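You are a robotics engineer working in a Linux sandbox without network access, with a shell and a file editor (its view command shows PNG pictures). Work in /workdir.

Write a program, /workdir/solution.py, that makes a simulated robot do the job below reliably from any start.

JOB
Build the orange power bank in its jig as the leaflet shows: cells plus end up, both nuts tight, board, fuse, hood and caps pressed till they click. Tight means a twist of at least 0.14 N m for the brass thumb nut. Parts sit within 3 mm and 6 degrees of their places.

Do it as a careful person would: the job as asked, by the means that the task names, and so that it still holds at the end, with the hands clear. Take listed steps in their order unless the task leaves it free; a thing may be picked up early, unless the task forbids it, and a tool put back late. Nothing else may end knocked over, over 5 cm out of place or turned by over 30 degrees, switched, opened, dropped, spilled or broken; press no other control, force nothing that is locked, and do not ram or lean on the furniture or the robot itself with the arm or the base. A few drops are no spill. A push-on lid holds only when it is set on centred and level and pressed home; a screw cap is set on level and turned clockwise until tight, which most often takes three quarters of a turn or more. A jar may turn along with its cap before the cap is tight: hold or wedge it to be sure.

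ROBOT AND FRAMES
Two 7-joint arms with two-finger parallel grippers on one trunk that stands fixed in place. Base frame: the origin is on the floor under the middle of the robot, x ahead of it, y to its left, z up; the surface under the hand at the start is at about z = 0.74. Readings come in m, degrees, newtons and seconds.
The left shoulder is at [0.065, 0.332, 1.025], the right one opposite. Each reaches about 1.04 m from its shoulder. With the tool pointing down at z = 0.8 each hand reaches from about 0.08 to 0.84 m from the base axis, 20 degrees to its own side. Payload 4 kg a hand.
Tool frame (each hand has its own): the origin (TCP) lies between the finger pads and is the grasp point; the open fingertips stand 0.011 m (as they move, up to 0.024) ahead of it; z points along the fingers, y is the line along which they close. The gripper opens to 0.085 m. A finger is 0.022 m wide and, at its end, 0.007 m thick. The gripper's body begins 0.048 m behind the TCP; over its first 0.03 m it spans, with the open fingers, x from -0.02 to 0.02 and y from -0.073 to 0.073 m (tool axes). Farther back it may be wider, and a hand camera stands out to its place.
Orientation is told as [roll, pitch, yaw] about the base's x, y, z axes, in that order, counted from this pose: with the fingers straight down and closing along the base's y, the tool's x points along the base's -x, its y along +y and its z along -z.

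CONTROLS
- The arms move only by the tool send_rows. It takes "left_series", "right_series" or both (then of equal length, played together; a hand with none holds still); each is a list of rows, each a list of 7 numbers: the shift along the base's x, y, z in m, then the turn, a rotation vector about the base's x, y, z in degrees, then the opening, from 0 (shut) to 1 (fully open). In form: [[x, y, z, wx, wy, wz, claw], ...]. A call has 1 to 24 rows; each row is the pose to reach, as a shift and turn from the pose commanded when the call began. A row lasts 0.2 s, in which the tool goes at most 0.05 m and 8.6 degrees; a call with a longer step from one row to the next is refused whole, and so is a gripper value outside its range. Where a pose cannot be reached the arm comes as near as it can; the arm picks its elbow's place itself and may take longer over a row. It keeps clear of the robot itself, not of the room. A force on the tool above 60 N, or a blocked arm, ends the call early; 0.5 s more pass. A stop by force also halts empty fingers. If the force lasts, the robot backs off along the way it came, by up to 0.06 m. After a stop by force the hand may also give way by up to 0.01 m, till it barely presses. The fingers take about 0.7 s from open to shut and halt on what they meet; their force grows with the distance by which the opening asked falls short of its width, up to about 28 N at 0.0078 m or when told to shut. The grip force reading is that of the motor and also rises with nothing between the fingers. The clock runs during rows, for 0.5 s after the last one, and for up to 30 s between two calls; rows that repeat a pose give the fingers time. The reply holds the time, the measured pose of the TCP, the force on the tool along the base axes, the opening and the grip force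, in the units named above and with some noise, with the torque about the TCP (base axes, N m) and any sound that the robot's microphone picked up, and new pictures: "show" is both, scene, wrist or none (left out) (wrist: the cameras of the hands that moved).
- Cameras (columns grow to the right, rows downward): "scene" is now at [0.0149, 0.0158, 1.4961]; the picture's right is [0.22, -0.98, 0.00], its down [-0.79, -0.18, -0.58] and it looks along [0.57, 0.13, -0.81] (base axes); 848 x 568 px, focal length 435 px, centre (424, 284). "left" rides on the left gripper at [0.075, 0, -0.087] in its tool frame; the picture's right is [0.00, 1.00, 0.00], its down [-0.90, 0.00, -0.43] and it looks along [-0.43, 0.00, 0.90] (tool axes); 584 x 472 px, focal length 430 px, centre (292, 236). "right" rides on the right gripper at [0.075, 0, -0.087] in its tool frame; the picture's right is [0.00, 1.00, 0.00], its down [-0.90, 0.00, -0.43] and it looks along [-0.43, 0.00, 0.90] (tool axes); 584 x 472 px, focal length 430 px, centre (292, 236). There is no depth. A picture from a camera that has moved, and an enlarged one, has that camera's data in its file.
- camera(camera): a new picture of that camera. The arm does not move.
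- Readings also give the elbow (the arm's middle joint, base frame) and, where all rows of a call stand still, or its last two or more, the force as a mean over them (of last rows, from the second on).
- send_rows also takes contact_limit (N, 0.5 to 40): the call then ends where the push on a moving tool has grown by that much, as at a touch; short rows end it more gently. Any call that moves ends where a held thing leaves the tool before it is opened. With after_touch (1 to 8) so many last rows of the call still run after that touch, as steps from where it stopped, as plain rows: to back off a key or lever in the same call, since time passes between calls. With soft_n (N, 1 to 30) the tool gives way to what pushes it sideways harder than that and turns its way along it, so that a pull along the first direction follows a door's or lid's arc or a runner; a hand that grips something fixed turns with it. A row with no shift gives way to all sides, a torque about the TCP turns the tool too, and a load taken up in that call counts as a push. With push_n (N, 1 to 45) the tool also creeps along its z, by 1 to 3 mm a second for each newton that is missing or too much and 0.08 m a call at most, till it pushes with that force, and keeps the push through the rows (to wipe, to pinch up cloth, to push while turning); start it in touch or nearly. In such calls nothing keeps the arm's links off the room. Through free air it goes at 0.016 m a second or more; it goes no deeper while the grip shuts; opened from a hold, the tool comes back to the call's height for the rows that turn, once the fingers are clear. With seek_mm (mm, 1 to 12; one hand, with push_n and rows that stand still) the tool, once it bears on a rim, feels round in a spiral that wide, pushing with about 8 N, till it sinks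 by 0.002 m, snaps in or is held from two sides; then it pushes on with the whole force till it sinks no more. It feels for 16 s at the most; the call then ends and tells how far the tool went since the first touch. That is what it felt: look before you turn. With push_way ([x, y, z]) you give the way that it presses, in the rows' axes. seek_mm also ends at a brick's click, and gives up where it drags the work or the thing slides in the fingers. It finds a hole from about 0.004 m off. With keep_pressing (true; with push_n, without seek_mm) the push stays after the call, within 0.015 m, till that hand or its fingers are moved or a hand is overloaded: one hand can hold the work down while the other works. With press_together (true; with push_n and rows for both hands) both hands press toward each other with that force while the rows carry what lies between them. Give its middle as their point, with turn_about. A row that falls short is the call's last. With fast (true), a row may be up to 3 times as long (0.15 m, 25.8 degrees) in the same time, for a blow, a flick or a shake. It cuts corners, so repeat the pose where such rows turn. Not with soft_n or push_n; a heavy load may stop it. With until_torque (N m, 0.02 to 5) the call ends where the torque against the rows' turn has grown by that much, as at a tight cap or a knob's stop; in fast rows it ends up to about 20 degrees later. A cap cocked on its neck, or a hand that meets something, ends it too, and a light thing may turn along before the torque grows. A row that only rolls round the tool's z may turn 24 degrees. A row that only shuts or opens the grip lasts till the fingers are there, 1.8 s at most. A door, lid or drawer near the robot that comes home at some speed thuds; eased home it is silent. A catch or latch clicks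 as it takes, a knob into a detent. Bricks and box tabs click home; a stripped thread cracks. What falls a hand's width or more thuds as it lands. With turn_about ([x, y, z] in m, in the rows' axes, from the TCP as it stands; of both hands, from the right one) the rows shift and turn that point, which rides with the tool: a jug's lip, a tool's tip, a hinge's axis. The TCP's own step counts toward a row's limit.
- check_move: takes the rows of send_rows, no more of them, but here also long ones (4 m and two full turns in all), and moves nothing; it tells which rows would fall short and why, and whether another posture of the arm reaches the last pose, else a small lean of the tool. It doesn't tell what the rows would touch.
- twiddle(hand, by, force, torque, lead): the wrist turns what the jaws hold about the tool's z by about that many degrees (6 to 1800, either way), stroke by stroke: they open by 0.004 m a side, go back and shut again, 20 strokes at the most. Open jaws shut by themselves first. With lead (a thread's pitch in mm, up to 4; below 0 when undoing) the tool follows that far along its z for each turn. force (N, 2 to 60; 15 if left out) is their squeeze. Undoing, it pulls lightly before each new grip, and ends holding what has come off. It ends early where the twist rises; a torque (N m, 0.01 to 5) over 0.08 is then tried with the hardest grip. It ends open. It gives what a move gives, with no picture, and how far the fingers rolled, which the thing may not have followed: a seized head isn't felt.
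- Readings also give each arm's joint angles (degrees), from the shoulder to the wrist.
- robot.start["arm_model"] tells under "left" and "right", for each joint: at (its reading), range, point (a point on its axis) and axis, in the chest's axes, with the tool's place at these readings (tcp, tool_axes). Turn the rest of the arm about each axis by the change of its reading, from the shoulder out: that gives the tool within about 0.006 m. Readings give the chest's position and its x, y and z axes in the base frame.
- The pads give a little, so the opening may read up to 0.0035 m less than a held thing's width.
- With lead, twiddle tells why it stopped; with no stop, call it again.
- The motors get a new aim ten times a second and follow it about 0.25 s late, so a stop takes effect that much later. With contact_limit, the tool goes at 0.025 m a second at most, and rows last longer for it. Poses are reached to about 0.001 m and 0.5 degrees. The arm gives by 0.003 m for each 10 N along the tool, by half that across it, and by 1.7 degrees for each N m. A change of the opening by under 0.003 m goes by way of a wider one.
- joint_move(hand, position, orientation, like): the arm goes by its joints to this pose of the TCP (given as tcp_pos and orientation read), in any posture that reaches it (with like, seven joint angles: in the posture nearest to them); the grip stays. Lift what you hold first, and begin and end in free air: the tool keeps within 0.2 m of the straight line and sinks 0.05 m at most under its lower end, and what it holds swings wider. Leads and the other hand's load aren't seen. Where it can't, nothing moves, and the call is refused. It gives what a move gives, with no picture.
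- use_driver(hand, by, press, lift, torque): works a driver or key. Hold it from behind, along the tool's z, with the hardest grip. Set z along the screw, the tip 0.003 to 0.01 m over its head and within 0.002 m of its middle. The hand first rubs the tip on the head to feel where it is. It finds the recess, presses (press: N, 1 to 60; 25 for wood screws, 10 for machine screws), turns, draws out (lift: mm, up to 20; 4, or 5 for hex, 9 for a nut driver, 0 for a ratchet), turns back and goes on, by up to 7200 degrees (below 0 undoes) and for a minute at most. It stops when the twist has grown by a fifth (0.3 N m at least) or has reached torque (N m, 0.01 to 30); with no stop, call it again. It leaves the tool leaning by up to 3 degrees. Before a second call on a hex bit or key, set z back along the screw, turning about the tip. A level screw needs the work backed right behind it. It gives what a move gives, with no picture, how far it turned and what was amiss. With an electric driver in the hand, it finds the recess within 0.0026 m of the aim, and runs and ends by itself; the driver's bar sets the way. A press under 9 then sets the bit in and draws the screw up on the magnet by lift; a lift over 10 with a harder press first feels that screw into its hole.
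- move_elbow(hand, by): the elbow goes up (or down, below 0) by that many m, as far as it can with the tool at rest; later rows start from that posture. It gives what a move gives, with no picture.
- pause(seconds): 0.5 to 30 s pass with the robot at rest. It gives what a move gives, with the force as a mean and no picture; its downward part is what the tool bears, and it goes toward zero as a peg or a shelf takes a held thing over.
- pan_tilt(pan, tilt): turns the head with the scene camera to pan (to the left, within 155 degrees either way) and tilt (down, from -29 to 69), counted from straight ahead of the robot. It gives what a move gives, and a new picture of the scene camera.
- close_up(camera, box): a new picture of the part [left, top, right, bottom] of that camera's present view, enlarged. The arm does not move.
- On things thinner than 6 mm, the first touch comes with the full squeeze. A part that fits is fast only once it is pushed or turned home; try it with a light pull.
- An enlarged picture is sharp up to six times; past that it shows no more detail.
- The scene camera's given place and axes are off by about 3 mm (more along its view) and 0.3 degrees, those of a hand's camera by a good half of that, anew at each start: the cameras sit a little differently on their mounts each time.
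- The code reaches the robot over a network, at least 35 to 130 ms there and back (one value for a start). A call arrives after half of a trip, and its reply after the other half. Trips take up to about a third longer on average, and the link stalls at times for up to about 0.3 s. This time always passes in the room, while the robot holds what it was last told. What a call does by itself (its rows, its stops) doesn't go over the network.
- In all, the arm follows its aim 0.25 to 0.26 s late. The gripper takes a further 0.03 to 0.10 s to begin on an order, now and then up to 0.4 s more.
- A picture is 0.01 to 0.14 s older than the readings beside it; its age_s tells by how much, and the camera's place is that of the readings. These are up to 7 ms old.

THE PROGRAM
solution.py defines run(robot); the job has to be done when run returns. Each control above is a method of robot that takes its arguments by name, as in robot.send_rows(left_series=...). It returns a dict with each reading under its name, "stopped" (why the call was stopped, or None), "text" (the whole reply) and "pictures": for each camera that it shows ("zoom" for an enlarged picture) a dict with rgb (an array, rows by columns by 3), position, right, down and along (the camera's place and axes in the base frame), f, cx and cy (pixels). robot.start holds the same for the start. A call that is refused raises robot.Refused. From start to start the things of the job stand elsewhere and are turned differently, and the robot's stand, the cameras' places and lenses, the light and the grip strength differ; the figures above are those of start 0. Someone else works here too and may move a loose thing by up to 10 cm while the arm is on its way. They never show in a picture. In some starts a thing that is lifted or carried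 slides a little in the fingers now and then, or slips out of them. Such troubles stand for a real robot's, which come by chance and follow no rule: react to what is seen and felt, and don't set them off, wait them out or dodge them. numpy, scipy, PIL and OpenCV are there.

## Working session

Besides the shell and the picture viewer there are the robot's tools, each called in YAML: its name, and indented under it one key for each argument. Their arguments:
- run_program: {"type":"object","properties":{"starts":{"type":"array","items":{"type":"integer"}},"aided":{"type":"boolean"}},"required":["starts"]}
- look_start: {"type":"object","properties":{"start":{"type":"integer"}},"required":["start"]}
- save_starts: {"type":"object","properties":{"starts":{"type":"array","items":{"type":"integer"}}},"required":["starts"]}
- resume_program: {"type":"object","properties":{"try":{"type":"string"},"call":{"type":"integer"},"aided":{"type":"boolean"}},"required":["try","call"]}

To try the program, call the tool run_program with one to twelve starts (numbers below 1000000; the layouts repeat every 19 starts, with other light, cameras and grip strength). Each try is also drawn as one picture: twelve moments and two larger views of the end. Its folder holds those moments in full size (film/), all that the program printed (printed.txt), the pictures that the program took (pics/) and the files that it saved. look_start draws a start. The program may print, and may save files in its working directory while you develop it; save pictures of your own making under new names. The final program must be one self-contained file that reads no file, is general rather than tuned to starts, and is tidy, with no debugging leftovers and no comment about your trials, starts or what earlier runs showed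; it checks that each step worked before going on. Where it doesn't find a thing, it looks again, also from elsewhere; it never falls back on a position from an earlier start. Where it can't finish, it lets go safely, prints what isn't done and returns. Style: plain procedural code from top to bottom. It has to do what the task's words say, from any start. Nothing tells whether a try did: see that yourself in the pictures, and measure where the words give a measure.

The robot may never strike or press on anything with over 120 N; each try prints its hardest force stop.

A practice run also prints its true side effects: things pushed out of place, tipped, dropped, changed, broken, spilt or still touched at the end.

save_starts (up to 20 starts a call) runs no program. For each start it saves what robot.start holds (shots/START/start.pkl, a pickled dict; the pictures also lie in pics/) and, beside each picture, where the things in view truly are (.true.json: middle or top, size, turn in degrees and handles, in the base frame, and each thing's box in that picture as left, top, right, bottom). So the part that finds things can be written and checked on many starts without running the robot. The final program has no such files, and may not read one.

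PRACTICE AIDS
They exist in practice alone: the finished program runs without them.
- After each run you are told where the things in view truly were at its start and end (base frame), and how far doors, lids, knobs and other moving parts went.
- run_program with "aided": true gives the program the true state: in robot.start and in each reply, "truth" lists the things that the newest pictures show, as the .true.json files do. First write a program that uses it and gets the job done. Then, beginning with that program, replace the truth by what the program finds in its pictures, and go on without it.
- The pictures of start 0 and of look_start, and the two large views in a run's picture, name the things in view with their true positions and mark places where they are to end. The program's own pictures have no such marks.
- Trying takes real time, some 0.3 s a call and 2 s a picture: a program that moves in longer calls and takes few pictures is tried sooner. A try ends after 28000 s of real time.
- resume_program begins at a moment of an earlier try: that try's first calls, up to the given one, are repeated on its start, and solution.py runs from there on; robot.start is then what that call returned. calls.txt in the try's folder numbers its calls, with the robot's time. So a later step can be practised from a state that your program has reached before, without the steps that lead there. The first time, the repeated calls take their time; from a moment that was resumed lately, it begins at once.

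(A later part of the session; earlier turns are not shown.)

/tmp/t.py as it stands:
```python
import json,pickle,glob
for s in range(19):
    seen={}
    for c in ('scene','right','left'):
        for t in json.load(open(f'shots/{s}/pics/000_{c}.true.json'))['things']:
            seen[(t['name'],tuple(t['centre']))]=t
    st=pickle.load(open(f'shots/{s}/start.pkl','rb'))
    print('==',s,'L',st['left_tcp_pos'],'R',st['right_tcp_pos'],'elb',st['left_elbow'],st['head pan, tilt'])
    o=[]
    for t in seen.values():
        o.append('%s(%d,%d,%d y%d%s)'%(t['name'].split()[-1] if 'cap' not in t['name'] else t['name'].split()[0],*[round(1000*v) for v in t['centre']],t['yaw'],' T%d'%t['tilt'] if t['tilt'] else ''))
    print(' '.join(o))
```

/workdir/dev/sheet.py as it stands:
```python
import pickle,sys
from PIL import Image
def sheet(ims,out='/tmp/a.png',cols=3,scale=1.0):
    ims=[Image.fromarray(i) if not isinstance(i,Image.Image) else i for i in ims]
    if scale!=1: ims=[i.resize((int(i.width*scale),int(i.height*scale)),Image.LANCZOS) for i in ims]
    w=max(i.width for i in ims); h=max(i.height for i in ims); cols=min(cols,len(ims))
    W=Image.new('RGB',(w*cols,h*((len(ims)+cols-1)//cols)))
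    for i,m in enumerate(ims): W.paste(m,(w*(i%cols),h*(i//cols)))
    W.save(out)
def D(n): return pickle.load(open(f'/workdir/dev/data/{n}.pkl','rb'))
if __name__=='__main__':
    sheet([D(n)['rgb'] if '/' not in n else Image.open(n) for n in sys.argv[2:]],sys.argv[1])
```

```bash
cd /workdir; cat src/g_survey.py src/h_handle.py
```

```text
from f_plan import *  #dev
# ---------------------------------------------------------------- getting to know the bench

SEARCH_AREA = frame([565, 205, 740], turn(-90 * UP))


def jig_candidates(pan):
    """Where the head's camera sees something like the jig, the likeliest first."""
    shot = note(S["robot"].pan_tilt(pan=pan, tilt=54))["pictures"]["scene"]
    centre = np.array([shot["cx"], shot["cy"]])
    half = 0.44 * shot["f"] * centre / centre[0]
    shot = S["robot"].close_up(camera="scene", box=[*(centre - half).tolist(), *(centre + half).tolist()])["pictures"]["zoom"]
    axes = Rotation.from_matrix(np.c_[shot["right"], shot["down"], shot["along"]]).as_matrix()
    pics = [picture(shot, frame(1000 * np.array(shot["position"]), axes))]
    S.update(bench=SEARCH_AREA, things=[], ground=bench_colour(pics))
    fits = [settle("jig", [T], pics, 12, (20, 20, 2, 1, 1, 20)) for T in spots("jig", LEVEL, pics, 4, relief(room=False))]
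    return [frame([*T[:2, 3], SEARCH_AREA[2, 3]]) @ spun(heading(T[:, 0]) % 180 - 180)
            for T, score in sorted(fits, key=lambda r: -r[1]) if score > 0.15]


def calibrate_hand(hand, doubt):
    """Looks at the empty jig from four sides. Returns its pose, or None if it isn't the jig."""
    S["mount"][hand], pics = MOUNT, []
    for x, twist in ((-60, 180), (60, 180), (0, 110), (0, 280)):
        pics.append(look_at(hand, apply(S["bench"], [x / 6, 0, 48]), 210, 160, pics[-2:], twist=twist))
    fix, jig, share = calibrate(pics, S["bench"], doubt)
    dev_print("cal", hand, f"{share:.2f}", jig[:3, 3], S["cal"][:6])  #dev
    S["mount"][hand] = MOUNT @ fix
    return jig if share > 0.55 else None


def find_jig():
    for pan in (15, 0, 30):
        for T in jig_candidates(pan)[:2]:
            S.update(bench=T, things=[dict(kind="jig", T=T, fixed=True)])
            jig = calibrate_hand("left", 8)
            if jig is not None:
                S.update(bench=jig, things=[dict(kind="jig", T=jig, fixed=True)])
                if calibrate_hand("right", 0) is not None:
                    return
        park("right")
        park("left")
    raise Mishap("the jig was not found")


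def sweep():
    """Looks over the whole bench, each time with the camera turned another way."""
    twist, shift = ((180, 0), (100, 40), (260, -40))[S["sweeps"] % 3]
    S["sweeps"] += 1
    columns = (-240, -60, 120, 300)
    places = [(x + shift, y, 0) for y, way in ((-180, 1), (-30, -1), (125, 1)) for x in columns[::way]]
    pics = [look_at("left", apply(S["bench"], place), 330, twist=twist) for place in places]
    S["ground"] = bench_colour(pics)
    take_stock(pics)
    dev_stock(pics)  #dev


def look_around(X):
    x, y, _ = apply(inv(S["bench"]), X)
    X, pics = apply(S["bench"], [np.clip(x, -260, 320), np.clip(y, -220, 150), 0]), []
    for _ in range(3):
        pics.append(look_at("left", X, 320, earlier=pics))
    take_stock(pics)
    dev_stock(pics)  #dev


def colour_centre(kind, X, pics):
    """Where the lines of sight cross that go through the patches of this kind's colour nearest to X."""
    A, b = 0.001 * np.eye(3), 0.001 * X
    for pic in pics:
        _, _, stats, centres = cv2.connectedComponentsWithStats(np.uint8(coloured(pic, kind) & ~pic["covered"]))
        scale = pic["f"] / norm(X - pic["T"][:3, 3])
        centres = centres[1:][stats[1:, cv2.CC_STAT_AREA] > 50 * scale ** 2]
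        if len(centres):
            uv = centres[norm(centres - project(pic, X)).argmin()]
            ray = pic["T"][:3, :3] @ unit(np.r_[uv - pic["centre"], pic["f"]])
            across = np.eye(3) - np.outer(ray, ray)
            A, b = A + across, b + across @ pic["T"][:3, 3]
    return np.linalg.solve(A, b)


def inspect(thing):
    """Measures a thing's pose from close by. Forgets the thing if it isn't there."""
    kind, X, pics = thing["kind"], middle_of(thing), []
    size = SHAPES[kind]["size"]
    for _ in range(2):
        pics.append(look_at("left", X, 230 + size / 4, size + 40, pics, thing))
    guesses = variants(kind, thing["T"])
    if kind in SMALL and 2 < norm(shift := colour_centre(kind, X, pics) - X) < 20:
        guesses += variants(kind, shifted(thing["T"], shift))
    spread = (8, 8, 8, 3, 3, 20) if kind in ("cell", "nut") else (8, 8, 8, 20, 20, 20) if kind in SMALL else (10, 10, 5, 6, 6, 20)
    T, score = settle(kind, guesses, pics, 4 if kind in SMALL + ROUND else 8, spread)
    dev_show("inspect", kind, T, pics, f"{score:.2f}")  #dev
    if score < (0.36 if kind == "nut" else 0.27):
        forget(thing)
        S["mistaken"].append((kind, thing["T"][:3, 3]))
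        S["places to check"].append(X)
        return False
    thing.update(T=levelled(kind, T, pics), pics=pics)
    return True


def locate(kind):
    """A loose part of this kind, measured from close by."""
    sweeps = S["sweeps"]
    for _ in range(8):
        while S["places to check"]:
            look_around(S["places to check"].pop())
        if not loose(kind) and S["sweeps"] < sweeps + 2:
            sweep()
        parts = sorted(loose(kind), key=lambda thing: (thing.get("tries", 0), -thing["score"]))
        if parts and inspect(parts[0]):
            return parts[0]
    raise Mishap(f"no {kind} was found")

from g_survey import *  #dev
# ---------------------------------------------------------------- picking up, handing over, putting down

def feel(hand, T, limit):
    """Goes slowly to the pose, unless it touches something first. Returns how far it fell short."""
    move(hand, T, step=2.5, contact_limit=limit)
    return norm((tcp(hand) - T)[:3, 3])


def backed_off(T, by):
    return T @ frame([0, 0, -by])


def close_on(hand, kind, T, grip):
    """Shuts the fingers on the part at T and tells whether they hold it."""
    move(hand, grip=0)
    if not -3.8 < opening(hand) - grip["width"] < 2.5:
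        move(hand, grip=grip["opening"])
        return False
    G = grip["tool"]
    error = (inv(G) @ inv(T) @ tcp(hand))[:3, 3] * (1, 0, 1)
    S["held"][hand] = dict(kind=kind, offset=inv(G @ frame(error)), width=grip["width"], lay=T)
    return True


def let_go(hand, width):
    held = S["held"].pop(hand)
    move(hand, grip=width)
    return held


def pick(hand, thing, grip):
    kind, shape = thing["kind"], SHAPES[thing["kind"]]
    planned = thing["T"] @ grip["tool"]
    S["failed grips"].append(planned)
    thing["tries"] = thing.get("tries", 0) + 1
    dev_print("pick", hand, kind, f"cost {grip['cost']:.1f} lean {angle_between(planned[:3, 2], -UP):.0f} open {grip['opening']:.0f}")  #dev
    park(OTHER[hand])
    travel(hand, shifted(backed_off(planned, 55), 20 * UP), grip["opening"] + 25)
    pic = look(hand, middle_of(thing), shape["size"] + 30)
    pics = thing["pics"] + [pic]
    T = levelled(kind, fit(shape, thing["T"], pics, (2, 1.5, 1, 0.7), (1, 1, 1, 2, 2, 2))[0], pics)
    share = fit(shape, T, [pic], [1.2], STILL)[1]
    dev_show("hover", kind, T, [pic], f"{share:.2f}")  #dev
    if share < 0.18:
        raise Mishap(f"the {kind} is no longer where it was")
    tool = T @ grip["tool"]
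    upward = unit(UP - tool[:3, 1] * tool[2, 1])
    lowest = apply(tool, gripper(grip["width"], grip["opening"])[0])[:, 2].min()
    above = shifted(tool, upward * (apply(T, shape["corners"])[:, 2].max() + 8 - lowest))
    move(hand, shifted(above, 15 * UP), above, grip=grip["opening"])
    align(hand, above, 0.7)
    short = feel(hand, tool, 5)
    if 0.8 < short < 2.5:
        short = feel(hand, tool, 4)
    dev_print("  short", (tcp(hand) - tool)[:3, 3])  #dev
    if short > 2.5 or not close_on(hand, kind, T, grip):
        move(hand, above)
        S["places to check"].append(middle_of(thing))
        raise Mishap(f"the fingers did not get hold of the {kind}")
    forget(thing)
    if feel(hand, shifted(tcp(hand), 20 * UP), 14) > 5:
        let_go(hand, grip["opening"])
        S["places to check"].append(middle_of(thing))
        raise Mishap(f"the {kind} does not come free")
    S["failed grips"].pop()


def measure_held(hand, other_hand=None):
    """Finds how the part sits between the fingers: it may have shifted or turned on the pads."""
    held = S["held"][hand]
    shape = SHAPES[held["kind"]]
    X = apply(tcp(hand) @ held["offset"], shape["middle"])
    pics = [look(each, X, shape["size"] + 20) for each in (hand, other_hand) if each]
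    tool, pads = tcp(hand), frame([0, 0, fingertip(held["width"]) - 4])
    guess = tool @ held["offset"]
    starts = [tool @ pads @ frame([x, 0, 0], turn([0, angle, 0])) @ inv(pads) @ held["offset"]
              for x, angle in ((0, 0), (0, -12), (0, 12), (-4, 0), (4, 0))]
    spread = (3, 0.3, 2 if other_hand else 0.6, 0.7, 4 if held["kind"] == "nut" else 8, 0.7)
    fits = [fit(shape, T, pics, (3, 2, 1.5, 1, 0.7, 0.5), spread, guess, tool[:3, :3]) for T in starts]
    T, share = fits[np.argmax([share + 0.03 * (i == 0) for i, (_, share) in enumerate(fits)])]
    dev_show("held", held["kind"], T, pics, f"{share:.2f} " + str((apply(inv(tool) @ T, shape["middle"]) - apply(held["offset"], shape["middle"])).round(1)) + str((turn_between(guess, T) @ tool[:3, :3]).round(1)))  #dev
    if share > 0.15:
        held["offset"] = inv(tool) @ T


def hand_over(plan, seat):
    """The right hand holds the part up, and the left hand takes it by its top."""
    held, take = S["held"]["right"], plan["take"]
    travel("right", plan["meeting"] @ inv(held["offset"]))
    try:
        travel("left", backed_off(tcp("right") @ held["offset"] @ take["tool"], 70), take["width"] + 25)
        measure_held("right", "left")
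        tool = tcp("right") @ held["offset"] @ take["tool"]
        move("left", backed_off(tool, 25), grip=take["width"] + 10)
        align("left", backed_off(tool, 25))
        if 0.8 < feel("left", tool, 4) < 3:
            feel("left", tool, 4)
        dev_print("  handover", (inv(tool) @ tcp("left"))[:3, 3])  #dev
        if norm((tcp("left") - tool)[:3, 3]) > 2.5 or not close_on("left", held["kind"], tcp("right") @ held["offset"], take):
            raise Mishap(f"the left hand could not take the {held['kind']}")
        S["held"]["left"]["lay"] = seat
        let_go("right", held["width"] + 12)
    finally:
        for hand in sorted(OTHER, key=lambda hand: hand in S["held"]):
            move(hand, backed_off(tcp(hand), 60))
    park("right")


def put_down(hand):
    """Sets what the hand holds on a clear place of the bench."""
    held = S["held"][hand]
    kind, G, spot = held["kind"], inv(held["offset"]), free_spot(held["kind"])
    poses = [S["bench"] @ resting(kind, turn(yaw * UP) @ held["lay"][:3, :3], *spot) for yaw in range(0, 360, 30)]
    P = min(poses, key=lambda P: effort(hand, P @ G))
    park(OTHER[hand])
    travel(hand, shifted(P @ G, 25 * UP))
    feel(hand, shifted(P @ G, -6 * UP), 3)
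    let_go(hand, held["width"] + 16)
    S["things"].append(dict(kind=kind, T=P, score=1, fixed=False))
    move(hand, shifted(tcp(hand), 50 * UP))


def move_aside(thing):
    """Carries a thing to a clear place with the hand that gets at it best; False if neither does."""
    maps = obstacle_maps(thing)
    options = [(grip, hand) for hand in OTHER for grip in grips(hand, thing["kind"], [thing["T"]], maps)]
    if options:
        grip, hand = min(options, key=lambda option: option[0]["cost"])
        pick(hand, thing, grip)
        S["failed grips"].append(thing["T"] @ grip["tool"])
        put_down(hand)
    return bool(options)


def lies_on(other, thing):
    corners, p = SHAPES[thing["kind"]]["corners"], apply(inv(thing["T"]), middle_of(other))
    inside = (p > corners.min(0) - (2, 2, 0)).all() and (p < corners.max(0) + (2, 2, 20)).all()
    return inside and middle_of(other)[2] > apply(thing["T"], [*p[:2], 2])[2] and other is not thing


def fetch(kind, seat):
    """Brings a part of this kind into the left hand, gripped so that it can be fitted."""
    for _ in range(6):
        thing = locate(kind)
        riders = [other for other in loose() if kind not in SMALL and lies_on(other, thing)]
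        if riders and (not inspect(riders[0]) or not lies_on(riders[0], thing) or move_aside(riders[0])):
            continue
        maps = obstacle_maps(thing)
        direct = grips("left", kind, [thing["T"], shifted(seat, -0.5 * UP)], maps)
        cost = direct[0]["cost"] if direct else np.inf
        plan = plan_handover(thing, seat, maps) if cost > 5 else None
        dev_print("plan", kind, f"direct {cost:.1f}", plan and f"handover {plan['cost']:.1f}")  #dev
        if plan and (plan["cost"] < cost + 1 or cost > 7):
            pick("right", thing, plan["give"])
            return hand_over(plan, seat)
        if cost < 7:
            return pick("left", thing, direct[0])
        if not move_aside(thing):
            others = [other for other in loose() if other is not thing]
            nearest = min(others, key=lambda other: cdist(corners_of(other), corners_of(thing)).min(), default=None)
            if nearest is None or cdist(corners_of(nearest), corners_of(thing)).min() > 60:
                raise Mishap(f"there is no room to grip the {kind}")
            if inspect(nearest):
                move_aside(nearest)
    raise Mishap(f"the {kind} could not be gripped for fitting")
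```

```bash
cd /workdir; cat src/i_job.py src/z_dev.py; cat dev/v.py; ls dev; ls runs | tail -20
```

```text
from h_handle import *  #dev
# ---------------------------------------------------------------- fitting the parts

# The leaflet's steps: each part, and where in the jig its bottom is when the fingers let go of it.
# The first nut comes up twice, since the second one draws the plate further down.
STEPS = ([("cell", (*p, 28)) for p in POCKETS] + [("spacer", (0, 0, 62)), ("plate", (0, 0, 73))]
         + [("nut", (*p, 80)) for p in STUDS + STUDS[:1]] + [("board", (0, 0, 83)), ("fuse", (0, 11, 89.5)), ("hood", (0, 0, 42))]
         + [("black cap", (*p, 105.5)) for p in PORTS] + [("blue cap", (0, -8, 105.5))])
# How far above that height a part first meets something if it is off its place, and how far it sinks afterwards.
ENTRY = {"cell": 20, "spacer": 20.5, "plate": 9.5, "nut": 2.5, "board": 5.5, "fuse": 4.5, "hood": 60,
         "black cap": 4, "blue cap": 4}
SINKS = {"cell": 20, "nut": 5.4}
# The parts that click, and the spot on each where a finger may press.
CLICKS = {"board": (0, 11, 6.5), "fuse": (0, 0, 11.5), "hood": (0, 12, 63), "black cap": (0, 0, 8), "blue cap": (0, 0, 7.5)}
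STROKE = 42
TIGHT = 0.15
PROBES = [(0, 0), (1, 0), (-1, 0), (0, 0.9), (0, -0.9), (2, 0), (-2, 0), (1.2, 1), (-1.2, -1), (1.2, -1), (-1.2, 1)]


def push_home(kind, tool, start, insist):
    """Lowers the part from the start height. Returns whether it went home, and the height reached."""
    align("left", shifted(tool, start * UP), 0.45)
    if start > 30:
        feel("left", shifted(tool, 9 * UP), 5)
        feel("left", frame([*tool[:2, 3], tcp("left")[2, 3]], tool[:3, :3]), 5)
    S["clicked"] = False
    for limit in (4, 11, 19) if kind in CLICKS else (4, 9):
        feel("left", shifted(tool, -UP * (0 if kind == "cell" else 2.5 + 0.3 * limit)), limit)
        height = (tcp("left") - tool)[2, 3]
        dev_print(f"  push {limit}", (tcp("left") - tool)[:3, 3], S["reply"]["left_force"], S["clicked"])  #dev
        if S["clicked"] if kind in CLICKS else height < min(ENTRY[kind] / 2, 2):
            return True, height
        if height > ENTRY[kind] - 0.7 and not insist:
            break
    return kind in CLICKS and height < 0.8, height


def insert(seat):
    """Puts the held part on its seat, feeling round if it lands on a rim. Returns the opening to let go with."""
    held, maps = S["held"]["left"], obstacle_maps()
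    kind, entry = held["kind"], ENTRY[held["kind"]]
    P, _ = fitting_pose(held, [seat @ spin for spin in symmetries(kind)], maps)
    travel("left", shifted(P @ inv(held["offset"]), (entry + 20) * UP))
    for probes in (PROBES[:1], PROBES):
        measure_held("left")
        P, release = fitting_pose(held, [P], maps)
        tool, start = P @ inv(held["offset"]), entry + 3.5
        sideways = np.c_[np.cross(tool[:3, 1], UP), tool[:3, 1]]
        move("left", shifted(tool, (entry + 20) * UP), shifted(tool, (entry + 6) * UP))
        for i, probe in enumerate(probes):
            home, height = push_home(kind, shifted(tool, sideways @ probe), start, insist=len(probes) > 1 and i == 0)
            if home:
                return release
            start = min(height + 2.5, entry + 6)
            move("left", shifted(tcp("left"), 2.5 * UP))
        if entry + 0.7 < height < entry + 5:
            held["offset"] = inv(tool) @ shifted(P, (entry - height) * UP)
        move("left", shifted(tcp("left"), (entry + 20 - height) * UP))
    raise Mishap(f"the {kind} does not go onto its place")


def press(kind, seat):
    """Presses on a part with the shut fingers until it clicks."""
    tools = [seat @ frame(CLICKS[kind]) @ spun(angle) @ frame([0, 0, fingertip(0)], DOWN) for angle in (0, 180)]
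    tool = min(tools, key=lambda T: effort("left", T))
    travel("left", shifted(tool, 25 * UP), 0)
    align("left", shifted(tool, 12 * UP))
    for limit in (8, 16, 26):
        if not S["clicked"]:
            feel("left", shifted(tool, -UP * (2 + 0.3 * limit)), limit)
    move("left", shifted(tool, 25 * UP))


def stroke(nut, twist):
    """Turns the nut by a stroke that keeps the fingers off the pegs beside it. Tells whether it bore this twist."""
    def roll_to(T, **options):
        return move("left", tcp("left"), tcp("left") @ spun(turn_between(tcp("left"), T) @ tcp("left")[:3, 2]), **options)

    roll_to(nut_tool(nut, STROKE), grip=26)
    move("left", nut_tool(nut, STROKE))
    stopped = roll_to(nut_tool(nut, -STROKE), grip=0, until_torque=twist)
    dev_print("  stroke", nut["strokes"], twist, f"{heading(-tcp('left')[:, 0]):.0f}", S["reply"]["left_ft_torque"], S["reply"]["left_force"], S["reply"]["left_grasp_force"], f"{opening('left'):.1f}", stopped) if stopped or nut["strokes"] % 6 == 0 or twist > 0.2 else 0  #dev
    if opening("left") < 16:
        forget(nut)
        move("left", grip=26)
        raise Mishap("the nut has left the stud")
    nut["strokes"] += 1
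    return "torque" in (stopped or "")


def nut_tool(nut, angle):
    """The tool's pose on the nut, which sinks with every stroke."""
    height = SINKS["nut"] + max(1.4 - 0.23 * nut["strokes"], -1.5) + fingertip(19.6)
    return nut["T"] @ spun(180 + angle) @ frame([0, 0, height], DOWN)


def tighten(nut):
    """Runs the nut down until it bears more than the twist asked for, then twists it as hard as the fingers can."""
    swing_over("left", nut_tool(nut, -STROKE))
    move("left", shifted(nut_tool(nut, 0), 20 * UP), grip=26)
    align("left", shifted(nut_tool(nut, 0), 16 * UP))
    if feel("left", nut_tool(nut, 0), 5) > 3:
        raise Mishap("the fingers do not get round the nut")
    tight = any(stroke(nut, TIGHT) for _ in range(max(38 - nut["strokes"], 4)))
    stroke(nut, 1.5 * TIGHT)
    if not (tight and stroke(nut, TIGHT)):
        move("left", nut_tool(nut, 0), grip=26)
        tight = "rose to the torque" in note(S["robot"].twiddle(hand="left", by=30, force=28, torque=TIGHT))["text"]
    move("left", grip=26)
    move("left", shifted(tcp("left"), 30 * UP))
    if not tight:
        raise Mishap("the nut does not get tight")


def sits_right(kind, P):
    """Looks whether the part is at the pose where it is to end."""
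    shape = SHAPES[kind]
    X = apply(P, [0, 0, shape["corners"][:, 2].max()])
    pics = [look_at("left", X, 210, shape["size"] + 20)]
    T, share = fit(shape, P, pics, (2.5, 1.5, 1, 0.7), (2, 2, 1, 3, 3, 3))
    dev_show("seated", kind, T, pics, f"{share:.2f} {(T - P)[:3, 3].round(1)} {turn_between(P, T).round(1)}")  #dev
    return share > 0.2 and norm(apply(T @ inv(P), X) - X) < 2.8


def put_on(kind, seat):
    fetch(kind, seat)
    let_go("left", insert(seat))
    part = dict(kind=kind, T=shifted(seat, -SINKS.get(kind, 0) * UP), score=1, fixed=kind == "nut", strokes=0)
    S["things"].append(part)
    move("left", shifted(tcp("left"), 30 * UP))
    return part


def fit_part(kind, place):
    """Brings a part onto its place, makes it fast and checks that it is there."""
    seat = S["bench"] @ frame(place)
    there = [t for t in S["things"] if t["fixed"] and t["kind"] == kind and norm((t["T"] - seat)[:3, 3]) < 8]
    part = there[0] if there else put_on(kind, seat)
    if kind == "nut":
        tighten(part)
    if kind in CLICKS and not S["clicked"]:
        press(kind, seat)
    if not (S["clicked"] if kind in CLICKS else sits_right(kind, part["T"])):
        part["strokes"] = 0
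        raise Mishap(f"the {kind} is not home")
    part["fixed"] = True


def attempt(step, *arguments):
    """Runs a step and tells whether it went through."""
    try:
        step(*arguments)
        return True
    except (Mishap, S["robot"].Refused) as trouble:
        print(f"Trouble: {trouble}.")
        return False


def empty_hands():
    for hand in list(S["held"]):
        put_down(hand)


def start_up():
    swing("right", PARKED["right"])
    move("left", frame([330, 270, 1030], tcp("left")[:3, :3]))
    swing("left", PARKED["left"])
    find_jig()
    sweep()


def run(robot):
    robot = dev_start(robot)  #dev
    S.update({"robot": robot, "reply": robot.start, "grip": dict(left=OPEN, right=OPEN), "held": {}, "mount": {},
              "clicked": False, "things": [], "sweeps": 0, "mistaken": [], "places to check": [], "failed grips": []})
    steps = list(STEPS)
    if dev_resume(steps) or attempt(start_up):  #dev
#fin    if attempt(start_up):
        failures = 0
        while steps and failures < 8:
            dev_checkpoint(steps)  #dev
            if attempt(empty_hands) and attempt(fit_part, *steps[0]):
                steps, failures, S["failed grips"] = steps[1:], 0, []
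            else:
                failures += 1
    for step, *arguments in ([empty_hands], [park, "right"], [park, "left"]) if S["things"] else ():
        attempt(step, *arguments)
    print("Not done: " + ", ".join(kind for kind, _ in steps) + "." if steps else "The power bank is built.")
    dev_end()  #dev


# ================================================================ development helpers
import os, pickle, time, sys
cv2.setNumThreads(1)
np.set_printoptions(precision=1, suppress=True, linewidth=200)
DEV = dict(n=0, calls=0, log=None)
RESUME = None
STOP_AFTER = None
MAX_TIME = 2600
MAX_TROUBLES = 9


class Enough(Exception):
    pass


class Counting:
    def __init__(self, robot): self._r = robot
    def __getattr__(self, name):
        a = getattr(self._r, name)
        if name in ("start", "Refused"): return a
        def call(**kw):
            r = a(**kw); DEV["calls"] += 1; return r
        return call


def dev_start(robot):
    DEV.update(t0=time.time(), log=open("log.txt", "w"))
    os.makedirs("v", exist_ok=True)
    g = globals(); p = print
    def both(*a):
        p(f"[{S['reply']['time_s']:.0f}s]", *a); dev_print("!!", *a); DEV["troubles"] = DEV.get("troubles", 0) + 1
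    g["print"] = both
    return Counting(robot)


def dev_print(*a):
    DEV["log"].write(f"{S['reply']['time_s']:.0f} #{DEV['calls']} " + " ".join(str(x) for x in a) + "\n"); DEV["log"].flush()


def dev_note(reply):
    extra = [l for l in reply["text"].split("\n") if not l.startswith(("time_s", "left_", "right_", "chest", "head pan")) and "joints allow" not in l and "changed by as much" not in l and "torque grew" not in l]
    extra = [l for l in extra if not l.startswith(("stops so far", "hardest press")) and l.strip()]
    if extra: dev_print("  >", " | ".join(extra)[:300])
    if "bench" in S and S["mount"]:
        room = wall_gap(1000 * np.array(reply["left_elbow"]))
        if room < DEV.get("elbow", 130) - 5: DEV["elbow"] = room; dev_print(f"  elbow room {room:.0f}", reply["left_joint angles"])
    if reply["time_s"] > DEV.setdefault("start", reply["time_s"]) + MAX_TIME or DEV.get("troubles", 0) > MAX_TROUBLES:
        raise Enough


def dev_pic(hand, shot, pic):
    pic["jpg"] = cv2.imencode(".png", shot["rgb"])[1]; pic["tool"] = tcp(hand); pic["op"] = opening(hand)


def dev_pack(pics):
    return [{k: v for k, v in p.items() if k not in ("log", "masks", "covered")} for p in pics]


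def dev_state():
    st = {k: v for k, v in S.items() if k not in ("robot", "reply", "dbg")}
    st["things"] = [{k: v for k, v in t.items() if k != "pics"} for t in S["things"]]
    st["reply"] = {k: v for k, v in S["reply"].items() if k != "pictures"}
    return st


def dev_show(what, kind, T, pics, text):
    DEV["n"] += 1
    L = on_bench(T)
    dev_print(f"  {what} v{DEV['n']}", kind, text, apply(L, SHAPES[kind]["middle"]), f"yaw {heading(L[:, 0]):.1f} tilt {tilt(L):.1f}")
    pickle.dump(dict(what=what, items=[(kind, T)], pics=dev_pack(pics), S=dev_state()), open(f"v/{DEV['n']}.pkl", "wb"))


def dev_stock(pics):
    DEV["n"] += 1
    dev_print(f"stock v{DEV['n']}", "; ".join(f"{t['kind']} {apply(inv(S['bench']), middle_of(t)).round().astype(int)} {t['score']:.2f}" for t in loose() if t["kind"] != "cell"), "missing", {k: missing(k) for k in SHAPES if missing(k)})
    pickle.dump(dict(what="stock", items=[(t["kind"], t["T"]) for t in S["things"]], pics=dev_pack(pics), S=dev_state()), open(f"v/{DEV['n']}.pkl", "wb"))
    S["dbg"] = []


def dev_checkpoint(steps):
    dev_print("==== step", len(STEPS) - len(steps), steps[0][0], f"cpu {time.process_time():.0f}")
    pickle.dump((dev_state(), len(steps) - len(STEPS)), open(f"v/cp{DEV['calls']}.pkl", "wb"))
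    if STOP_AFTER is not None and len(STEPS) - len(steps) > STOP_AFTER:
        raise Enough


def dev_resume(steps):
    if RESUME:
        st, n = pickle.load(open(RESUME, "rb")); st.pop("reply"); S.update(st); del steps[:-n if n <= 0 else 18 - n]
        S["robot"].start["pictures"] = {h: S["robot"].camera(camera=h)["pictures"][h] for h in OTHER}
        DEV["calls"] = int(RESUME.split("cp")[-1][:-4]) + 2
    return bool(RESUME)


def dev_end():
    dev_print(f"end real {time.time() - DEV['t0']:.0f} cpu {time.process_time():.0f}")


real_run = run


def run(robot):
    try:
        real_run(robot)
    except Enough:
        print("Cut short."); dev_end()
import sys,pickle,glob; sys.path[:0]=['/workdir/src','/workdir/dev']
from t import *
from i_job import *
def rundir(r):
    return r if '/' in r else sorted(glob.glob(f'/workdir/runs/*_start{r}' if '_' not in r else f'/workdir/runs/{r.replace("_","_start")}'))[-1]
def load(r,n):
    d=pickle.load(open(f'{rundir(r)}/v/{n}.pkl','rb')); S.update(d['S']); pics=[]
    for p in d['pics']:
        rgb=cv2.imdecode(p['jpg'],1); q=picture(dict(rgb=rgb,f=p['f'],cx=p['centre'][0],cy=p['centre'][1]),p['T']); q.update(rgb=rgb,tool=p['tool'],op=p['op']); q['covered']=finger_mask(q,p['tool'],p['op']); pics.append(q)
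    return d,pics
if __name__=='__main__':
    ims=[]; a=sys.argv[1:]; raw_='raw' in a; a=[x for x in a if x!='raw']
    for x in a:
        r,ns=x.split(':')
        for n in ns.split(','):
            d,pics=load(r,n); ims+=[draw(p,[] if raw_ else d['items'],txt=f'{r} v{n} {d["what"]}') for p in pics]
    cols=4 if len(ims)>6 else 3 if len(ims)>4 else 2 if len(ims) in(2,4) else 3
    sheet(ims,cols=cols,scale=.66 if len(ims)>6 else .8 if len(ims)>2 else 1)
__pycache__
b2.py
base.py
cal0.npy
data
ed.py
g.py
k1.py
kin.py
l1.py
lg.sh
m1.py
m2.py
m3.py
m4.py
m5.py
m6.py
m7.py
meas.py
mot.py
par.sh
sheet.py
survey.py
sv
sv.py
t.py
t1.py
t10.py
t2.py
t3.py
t4.py
t5.py
t6.py
t7.py
t8.py
t9.py
tri.py
v.py
vis.py
x1.py
025_start34
025_start35
025_start36
025_start37
026_start19
027_start38
028_start38
029_start38
030_start38
031_start38
032_start39
032_start40
032_start41
032_start42
032_start43
032_start44
032_start45
032_start46
032_start47
032_start48
```

View /workdir/start0/pics/000_scene.png

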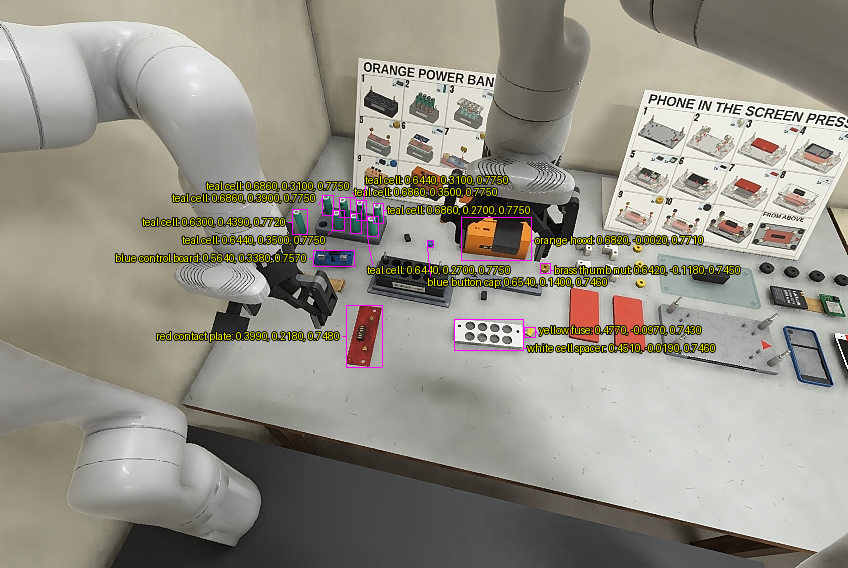

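```bash
cd /workdir; ls runs/032_start46 runs/032_start46/film; cat runs/032_start46/printed.txt | head -30; cat dev/t.py | head -60; grep -a "slipped" runs/032_*/log.txt
```

```text
runs/032_start46:
calls.txt
film
film.png
log.txt
pics
printed.txt
solution.py
v

runs/032_start46/film:
00_0s.png
01_65s.png
02_107s.png
03_194s.png
04_271s.png
05_418s.png
06_589s.png
07_854s.png
08_998s.png
09_1237s.png
10_1448s.png
11_1708s.png
[423s] Trouble: the cell slipped out of the left hand.
[1194s] Trouble: the left arm was stopped: stopped in row 1 (left hand): the arm was blocked (upper arm on something outside); the commanded pose is now the measured one.
[1348s] Trouble: the hood slipped out of the left hand.
[1406s] Trouble: the fingers did not get hold of the hood.
[1449s] Trouble: the fingers did not get hold of the hood.
[1503s] Trouble: the hood slipped out of the left hand.
[1548s] Trouble: the fingers did not get hold of the hood.
[1600s] Trouble: the fingers did not get hold of the hood.
[1656s] Trouble: the fingers did not get hold of the hood.
[1707s] Trouble: the fingers did not get hold of the hood.
[1708s] Cut short.
import sys,pickle,glob,time; sys.path[:0]=['/workdir/src','/workdir/dev']
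from d_find import *
from sheet import sheet
np.set_printoptions(precision=2,suppress=True,linewidth=200)
def mk(p,fix=np.eye(4)):
    rgb=p['rgb'] if p['rgb'].ndim==3 else cv2.imdecode(p['rgb'],1)
    R=Rotation.from_matrix(np.c_[p['right'],p['down'],p['along']]).as_matrix()
    return dict(rgb=rgb,log=cv2.GaussianBlur(np.log(rgb+np.float32(12)),(0,0),.8),T=frame(np.array(p['position'])*1000,R)@fix,f=p['f'],centre=np.array([p['cx'],p['cy']]),covered=np.zeros(rgb.shape[:2],bool),tcp=p.get('tcp'),op=p.get('op'),truth=p.get('truth'))
def raw(s): return pickle.load(open(sorted(glob.glob(f'/workdir/runs/*_start{s}/survey.pkl'))[-1],'rb'))
def draw(pic,items,reach=None,txt=None,s=1):
    im=cv2.resize(pic['rgb'] if 'rgb' in pic else np.uint8(np.clip(np.exp(pic['log'])-12,0,255)),None,fx=s,fy=s,interpolation=cv2.INTER_CUBIC).copy()
    for k,T in items:
        e=find_edges(SHAPES[k],T,pic,reach or 1)
        if not e: continue
        for u in project(pic,e['X']): cv2.circle(im,tuple(np.int32((u*s-.5)*16)),14,(255,0,255),-1,cv2.LINE_AA,4)
        if reach:
            for u,w in zip(e['uv'],e['weight']/e['length']):
                if w>.3: cv2.circle(im,tuple(np.int32((u*s-.5)*16)),12,(0,255,0),-1,cv2.LINE_AA,4)
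    if txt: cv2.putText(im,txt,(5,30),0,1,(255,255,0),2)
    return im
NAME={'teal cell':'cell','white cell spacer':'spacer','red contact plate':'plate','brass thumb nut':'nut','blue control board':'board','yellow fuse':'fuse','orange hood':'hood','blue button cap':'blue cap','black dust cap':'black cap'}
def tpose(t):
    k=NAME[t['name']]; R=turn(UP*t['yaw'])@turn([90 if t['tilt']>60 else 0,0,0]); return k,frame(np.array(t['centre'])*1000-R@SHAPES[k]['middle'],R)
def mkw(p,fix=np.eye(4)):
    q=mk(p,fix); q['covered']=finger_mask(q,q['tcp'],q['op']); return q
runs/032_start41/log.txt:1376 #886 !! Trouble: the fuse slipped out of the right hand.
runs/032_start42/log.txt:442 #275 !! Trouble: the cell slipped out of the left hand.
runs/032_start42/log.txt:818 #535 !! Trouble: the plate slipped out of the left hand.
runs/032_start46/log.txt:423 #273 !! Trouble: the cell slipped out of the left hand.
runs/032_start46/log.txt:1348 #886 !! Trouble: the hood slipped out of the left hand.
runs/032_start46/log.txt:1503 #987 !! Trouble: the hood slipped out of the left hand.
```

```bash
cd /workdir; for s in 41 42 46; do grep -a -B6 -A3 "slipped" runs/032_start$s/log.txt | cut -c1-230; echo; done; sed -n '880,888p' runs/032_start46/calls.txt | cut -c1-250
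```

```text
1349 #874   inspect v61 fuse 0.53 [257.9 126.7   2.6] yaw -96.5 tilt 96.7
1349 #874 plan fuse direct inf handover 7.0
1349 #874 pick right fuse cost 3.0 lean 0 open 29
1366 #880   hover v62 fuse 0.76 [257.9 126.9   2.8] yaw -97.4 tilt 90.0
1370 #883   short [ 0.   0.4 -0.1]
1376 #886   > stopped in row 8 (right hand): the held thing left the tool; the commanded pose is now the measured one
1376 #886 !! Trouble: the fuse slipped out of the right hand.
1376 #886 ==== step 14 fuse cpu 99
1399 #899 stock v63 hood [182 131  31] 0.81; black cap [-52  79   5] 0.68; blue cap [84 82  5] 0.59; black cap [ 293 -110    5] 0.46; fuse [264  97   5] 0.18 missing {}
1416 #909   inspect v64 fuse 0.46 [262.6  95.2   8.3] yaw 104.1 tilt 92.8

426 #265   inspect v21 cell 0.50 [-154.1  146.3   35.3] yaw 6.1 tilt 0.5
426 #265 plan cell direct 0.2 None
426 #265 pick left cell cost 0.2 lean 0 open 28
432 #268   hover v22 cell 0.66 [-154.4  146.3   35.2] yaw 6.0 tilt 0.0
437 #272   short [-0.3  0.2  0. ]
442 #275   > stopped in row 7 (left hand): the held thing left the tool; the commanded pose is now the measured one
442 #275 !! Trouble: the cell slipped out of the left hand.
442 #275 ==== step 4 cell cpu 64
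467 #285 stock v23 hood [194 141  30] 0.77; plate [  -9 -154    8] 0.74; board [-189   24   18] 0.61; spacer [181 -77   6] 0.53; black cap [295 -21   6] 0.55; black cap [  4 135   5] 0.53; nut [ 47 123   5] 0.52; nut [172  15   5]
482 #295   inspect v24 cell 0.65 [-211.3  114.8   31.2] yaw -74.0 tilt 89.2
--
800 #523   inspect v47 plate 0.75 [  -9.8 -152.6    8.2] yaw -150.0 tilt 2.4
800 #523 plan plate direct 1.4 None
800 #523 pick left plate cost 1.4 lean 0 open 40
804 #527   hover v48 plate 0.82 [  -9.5 -152.9    7.8] yaw -149.9 tilt 0.0
809 #531   short [ 0.  -0.3  0.1]
818 #535   > heard: thud | stopped (left hand): the held thing left the tool; the commanded pose is now the measured one
818 #535 !! Trouble: the plate slipped out of the left hand.
818 #535 ==== step 9 plate cpu 97
833 #545 stock v49 hood [194 141  30] 0.77; board [-189   24   18] 0.61; black cap [295 -21   6] 0.55; black cap [  4 135   5] 0.53; nut [ 47 123   5] 0.52; nut [172  15   5] 0.51; fuse [290 -60   3] 0.49; blue cap [-44  73   6] 0
846 #553   elbow room 95 [-16.7, 28.4, -2.5, 120.4, -51.8, 51.2, 110.9]

407 #262 plan cell direct 0.1 None
407 #262 pick left cell cost 0.1 lean 0 open 28
411 #263   elbow room 112 [-7.3, 51.6, -4.2, 54.6, 3.3, 74.3, -122.0]
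412 #265   hover v23 cell 0.64 [-235.3  145.6   34.6] yaw 7.0 tilt 0.0
418 #269   short [ 0.5 -0.6 -0.6]
423 #273   > heard: thud | stopped (left hand): the held thing left the tool; the commanded pose is now the measured one
423 #273 !! Trouble: the cell slipped out of the left hand.
423 #273 ==== step 5 cell cpu 60
446 #286 stock v24 hood [201 135  30] 0.88; plate [ -10 -143    8] 0.75; board [-237   10   14] 0.64; spacer [213 -99   5] 0.59; black cap [-50 107   5] 0.73; black cap [ 61 149   6] 0.70; nut [307  98   5] 0.57; nut [294  48   4]
461 #294   inspect v25 cell 0.61 [-135.2    8.4    8.6] yaw -141.6 tilt 90.6
--
1340 #882   > hardest press of base, trunk or arm so far: 67 N
1340 #882   short [1.1 1.  0.4]
1341 #883   > hardest press of base, trunk or arm so far: 67 N
1343 #884   > hardest press of base, trunk or arm so far: 67 N
1345 #885   > hardest press of base, trunk or arm so far: 67 N
1348 #886   > heard: thud | hardest press of base, trunk or arm so far: 67 N | stopped (left hand): the held thing left the tool; the commanded pose is now the measured one
1348 #886 !! Trouble: the hood slipped out of the left hand.
1348 #886 ==== step 15 hood cpu 112
1351 #887   > hardest press of base, trunk or arm so far: 67 N
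1352 #888   > hardest press of base, trunk or arm so far: 67 N
--
1500 #982   > hardest press of base, trunk or arm so far: 67 N
1500 #983   held v77 hood 0.40 [-0.9 -1.1  0.4][-2.6  1.  -0.1] [ -0.2  -1.2 152.6] yaw -0.6 tilt 3.1
1501 #984   > hardest press of base, trunk or arm so far: 67 N
1502 #985   > hardest press of base, trunk or arm so far: 67 N
1503 #986   > hardest press of base, trunk or arm so far: 67 N
1503 #987   > hardest press of base, trunk or arm so far: 67 N
1503 #987 !! Trouble: the hood slipped out of the left hand.
1503 #987 ==== step 15 hood cpu 125
1506 #988   > hardest press of base, trunk or arm so far: 67 N
1507 #989   > hardest press of base, trunk or arm so far: 67 N

880 1335.2 s send_rows
881 1338.6 s send_rows
882 1339.6 s send_rows
883 1341.1 s send_rows
884 1343.4 s send_rows
885 1345.1 s send_rows
886 1348.1 s joint_move
887 1350.7 s send_rows
888 1351.8 s pause
```

```bash
cd /workdir; cat runs/032_start46/log.txt | awk '/==== step 15/{on=1} on' | cut -c1-200 | head -60
```

```text
1317 #864 ==== step 15 hood cpu 110
1320 #865   > hardest press of base, trunk or arm so far: 67 N
1322 #866   > hardest press of base, trunk or arm so far: 67 N
1323 #867   > hardest press of base, trunk or arm so far: 67 N
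1324 #869   > hardest press of base, trunk or arm so far: 67 N
1326 #870   > hardest press of base, trunk or arm so far: 67 N
1327 #871   > hardest press of base, trunk or arm so far: 67 N
1328 #872   > hardest press of base, trunk or arm so far: 67 N
1328 #873   inspect v66 hood 0.87 [201.1 135.2  30.8] yaw -105.1 tilt 0.4
1328 #873 plan hood direct 1.0 None
1328 #873 pick left hood cost 1.0 lean 10 open 68
1330 #874   > hardest press of base, trunk or arm so far: 67 N
1331 #875   > hardest press of base, trunk or arm so far: 67 N
1332 #876   > hardest press of base, trunk or arm so far: 67 N
1332 #877   hover v67 hood 0.90 [201.1 135.2  31.5] yaw -105.1 tilt 0.0
1334 #878   > hardest press of base, trunk or arm so far: 67 N
1334 #879   > hardest press of base, trunk or arm so far: 67 N
1335 #880   > hardest press of base, trunk or arm so far: 67 N
1339 #881   > hardest press of base, trunk or arm so far: 67 N
1340 #882   > hardest press of base, trunk or arm so far: 67 N
1340 #882   short [1.1 1.  0.4]
1341 #883   > hardest press of base, trunk or arm so far: 67 N
1343 #884   > hardest press of base, trunk or arm so far: 67 N
1345 #885   > hardest press of base, trunk or arm so far: 67 N
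1348 #886   > heard: thud | hardest press of base, trunk or arm so far: 67 N | stopped (left hand): the held thing left the tool; the commanded pose is now the measured one
1348 #886 !! Trouble: the hood slipped out of the left hand.
1348 #886 ==== step 15 hood cpu 112
1351 #887   > hardest press of base, trunk or arm so far: 67 N
1352 #888   > hardest press of base, trunk or arm so far: 67 N
1355 #890   > hardest press of base, trunk or arm so far: 67 N
1356 #891   > hardest press of base, trunk or arm so far: 67 N
1357 #892   > hardest press of base, trunk or arm so far: 67 N
1358 #894   > hardest press of base, trunk or arm so far: 67 N
1367 #895   > hardest press of base, trunk or arm so far: 67 N
1367 #896   > hardest press of base, trunk or arm so far: 67 N
1368 #897   > hardest press of base, trunk or arm so far: 67 N
1368 #898 stock v68 black cap [-50 107   5] 0.73; blue cap [98 32  6] 0.29; hood [-16 113  33] 0.36; black cap [ 41 170   3] 0.72 missing {}
1374 #899   > hardest press of base, trunk or arm so far: 67 N
1375 #900   > hardest press of base, trunk or arm so far: 67 N
1376 #901   > hardest press of base, trunk or arm so far: 67 N
1377 #902   > hardest press of base, trunk or arm so far: 67 N
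1378 #904   > hardest press of base, trunk or arm so far: 67 N
1384 #905   > hardest press of base, trunk or arm so far: 67 N
1384 #906   > hardest press of base, trunk or arm so far: 67 N
1385 #907   > hardest press of base, trunk or arm so far: 67 N
1385 #908   inspect v69 hood 0.44 [-15.1 110.5  36.8] yaw 149.4 tilt 5.6
1385 #908 plan hood direct 0.6 None
1385 #908 pick left hood cost 0.6 lean 6 open 68
1387 #909   > hardest press of base, trunk or arm so far: 67 N
1393 #910   > hardest press of base, trunk or arm so far: 67 N
1394 #911   > hardest press of base, trunk or arm so far: 67 N
1395 #912   > hardest press of base, trunk or arm so far: 67 N
1395 #913   hover v70 hood 0.41 [-14.9 110.5  36.9] yaw 149.3 tilt 5.8
1396 #914   > hardest press of base, trunk or arm so far: 67 N
1397 #915   > hardest press of base, trunk or arm so far: 67 N
1398 #916   > hardest press of base, trunk or arm so far: 67 N
1398 #917   > hardest press of base, trunk or arm so far: 67 N
1399 #918   > hardest press of base, trunk or arm so far: 67 N
1402 #919   > hardest press of base, trunk or arm so far: 67 N
1402 #919   short [-0.2  0.1  0.4]
```

```bash
cd /workdir/dev; python v.py 032_46:66,69,67,70 raw
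```

```text
(no output)
```

View /tmp/a.png

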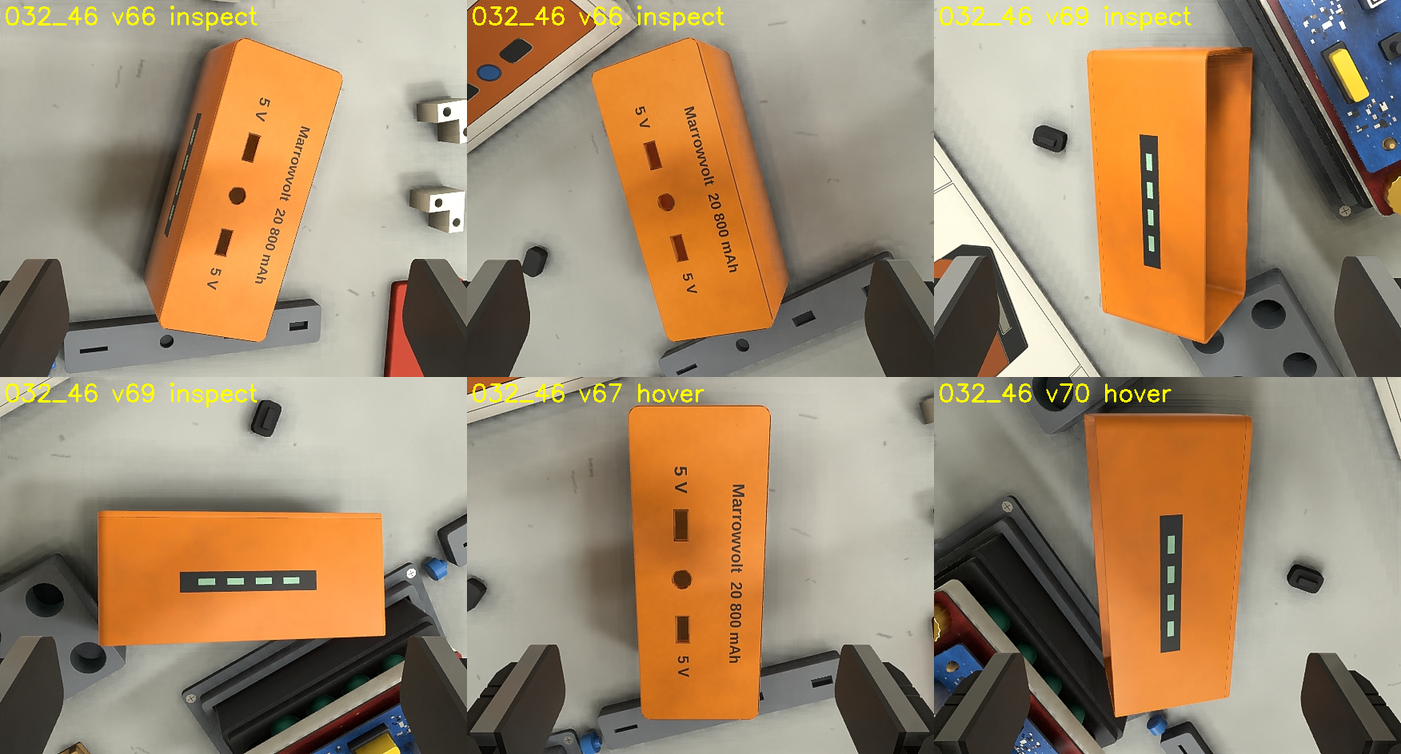

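```bash
cd /workdir/dev; grep -a "cell" ../runs/032_start42/log.txt | grep -a "inspect\|seated\|held" | sed -n 13,20p | cut -c1-120; grep -a "cell" ../runs/032_start46/log.txt | grep -a "inspect\|seated\|held" | sed -n 16,22p | cut -c1-120;  python v.py 032_42:21,24,28 032_46:25 raw
```

```text
415 #257   seated v20 cell 0.50 [-0.5  0.6  0.5] [ 0.8 -0.2 -0.2] [35.8 11.4 40.8] yaw -0.2 tilt 0.8
426 #265   inspect v21 cell 0.50 [-154.1  146.3   35.3] yaw 6.1 tilt 0.5
482 #295   inspect v24 cell 0.65 [-211.3  114.8   31.2] yaw -74.0 tilt 89.2
518 #322   inspect v26 cell 0.68 [ 108.6 -204.6    8. ] yaw -117.9 tilt 90.1
558 #341   held v28 cell 0.57 [-0.2  0.2  0.1][ 0.1  0.3 -0.5] [ 111.7 -102.3  263. ] yaw 174.8 tilt 45.5
579 #356   held v29 cell 0.76 [-0.2 -0.2  0.2][ 0.3  0.1 -0. ] [-35.4 -12.  101.3] yaw 120.1 tilt 0.2
591 #367   seated v30 cell 0.60 [-0.8  0.1  0.4] [-0.1  0.5  0.5] [-36.2 -12.5  40.7] yaw 0.5 tilt 0.5
605 #375   inspect v31 cell 0.50 [-153.5  102.8   35.7] yaw 1.9 tilt 3.9
407 #262   inspect v22 cell 0.51 [-236.5  143.8   34.9] yaw 10.1 tilt 4.2
461 #294   inspect v25 cell 0.61 [-135.2    8.4    8.6] yaw -141.6 tilt 90.6
501 #317   inspect v27 cell 0.67 [ 121.8 -210.2    7.7] yaw -175.9 tilt 91.5
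543 #337   held v29 cell 0.60 [-1.1 -0.1  0.1][ 0.  -0.5  0.2] [ 109.6 -103.6  261.3] yaw 168.6 tilt 50.1
564 #352   held v30 cell 0.63 [ 0.5  0.2 -0.1][0.2 0.1 0. ] [-11.2 -10.2  99.9] yaw 164.7 tilt 0.4
575 #363   seated v31 cell 0.61 [-1.4  0.9  0.7] [0.  1.  0.2] [-12.9 -12.8  40.9] yaw 0.2 tilt 1.0
592 #372   inspect v32 cell 0.52 [-234.3  105.6   35. ] yaw -9.3 tilt 4.1
```

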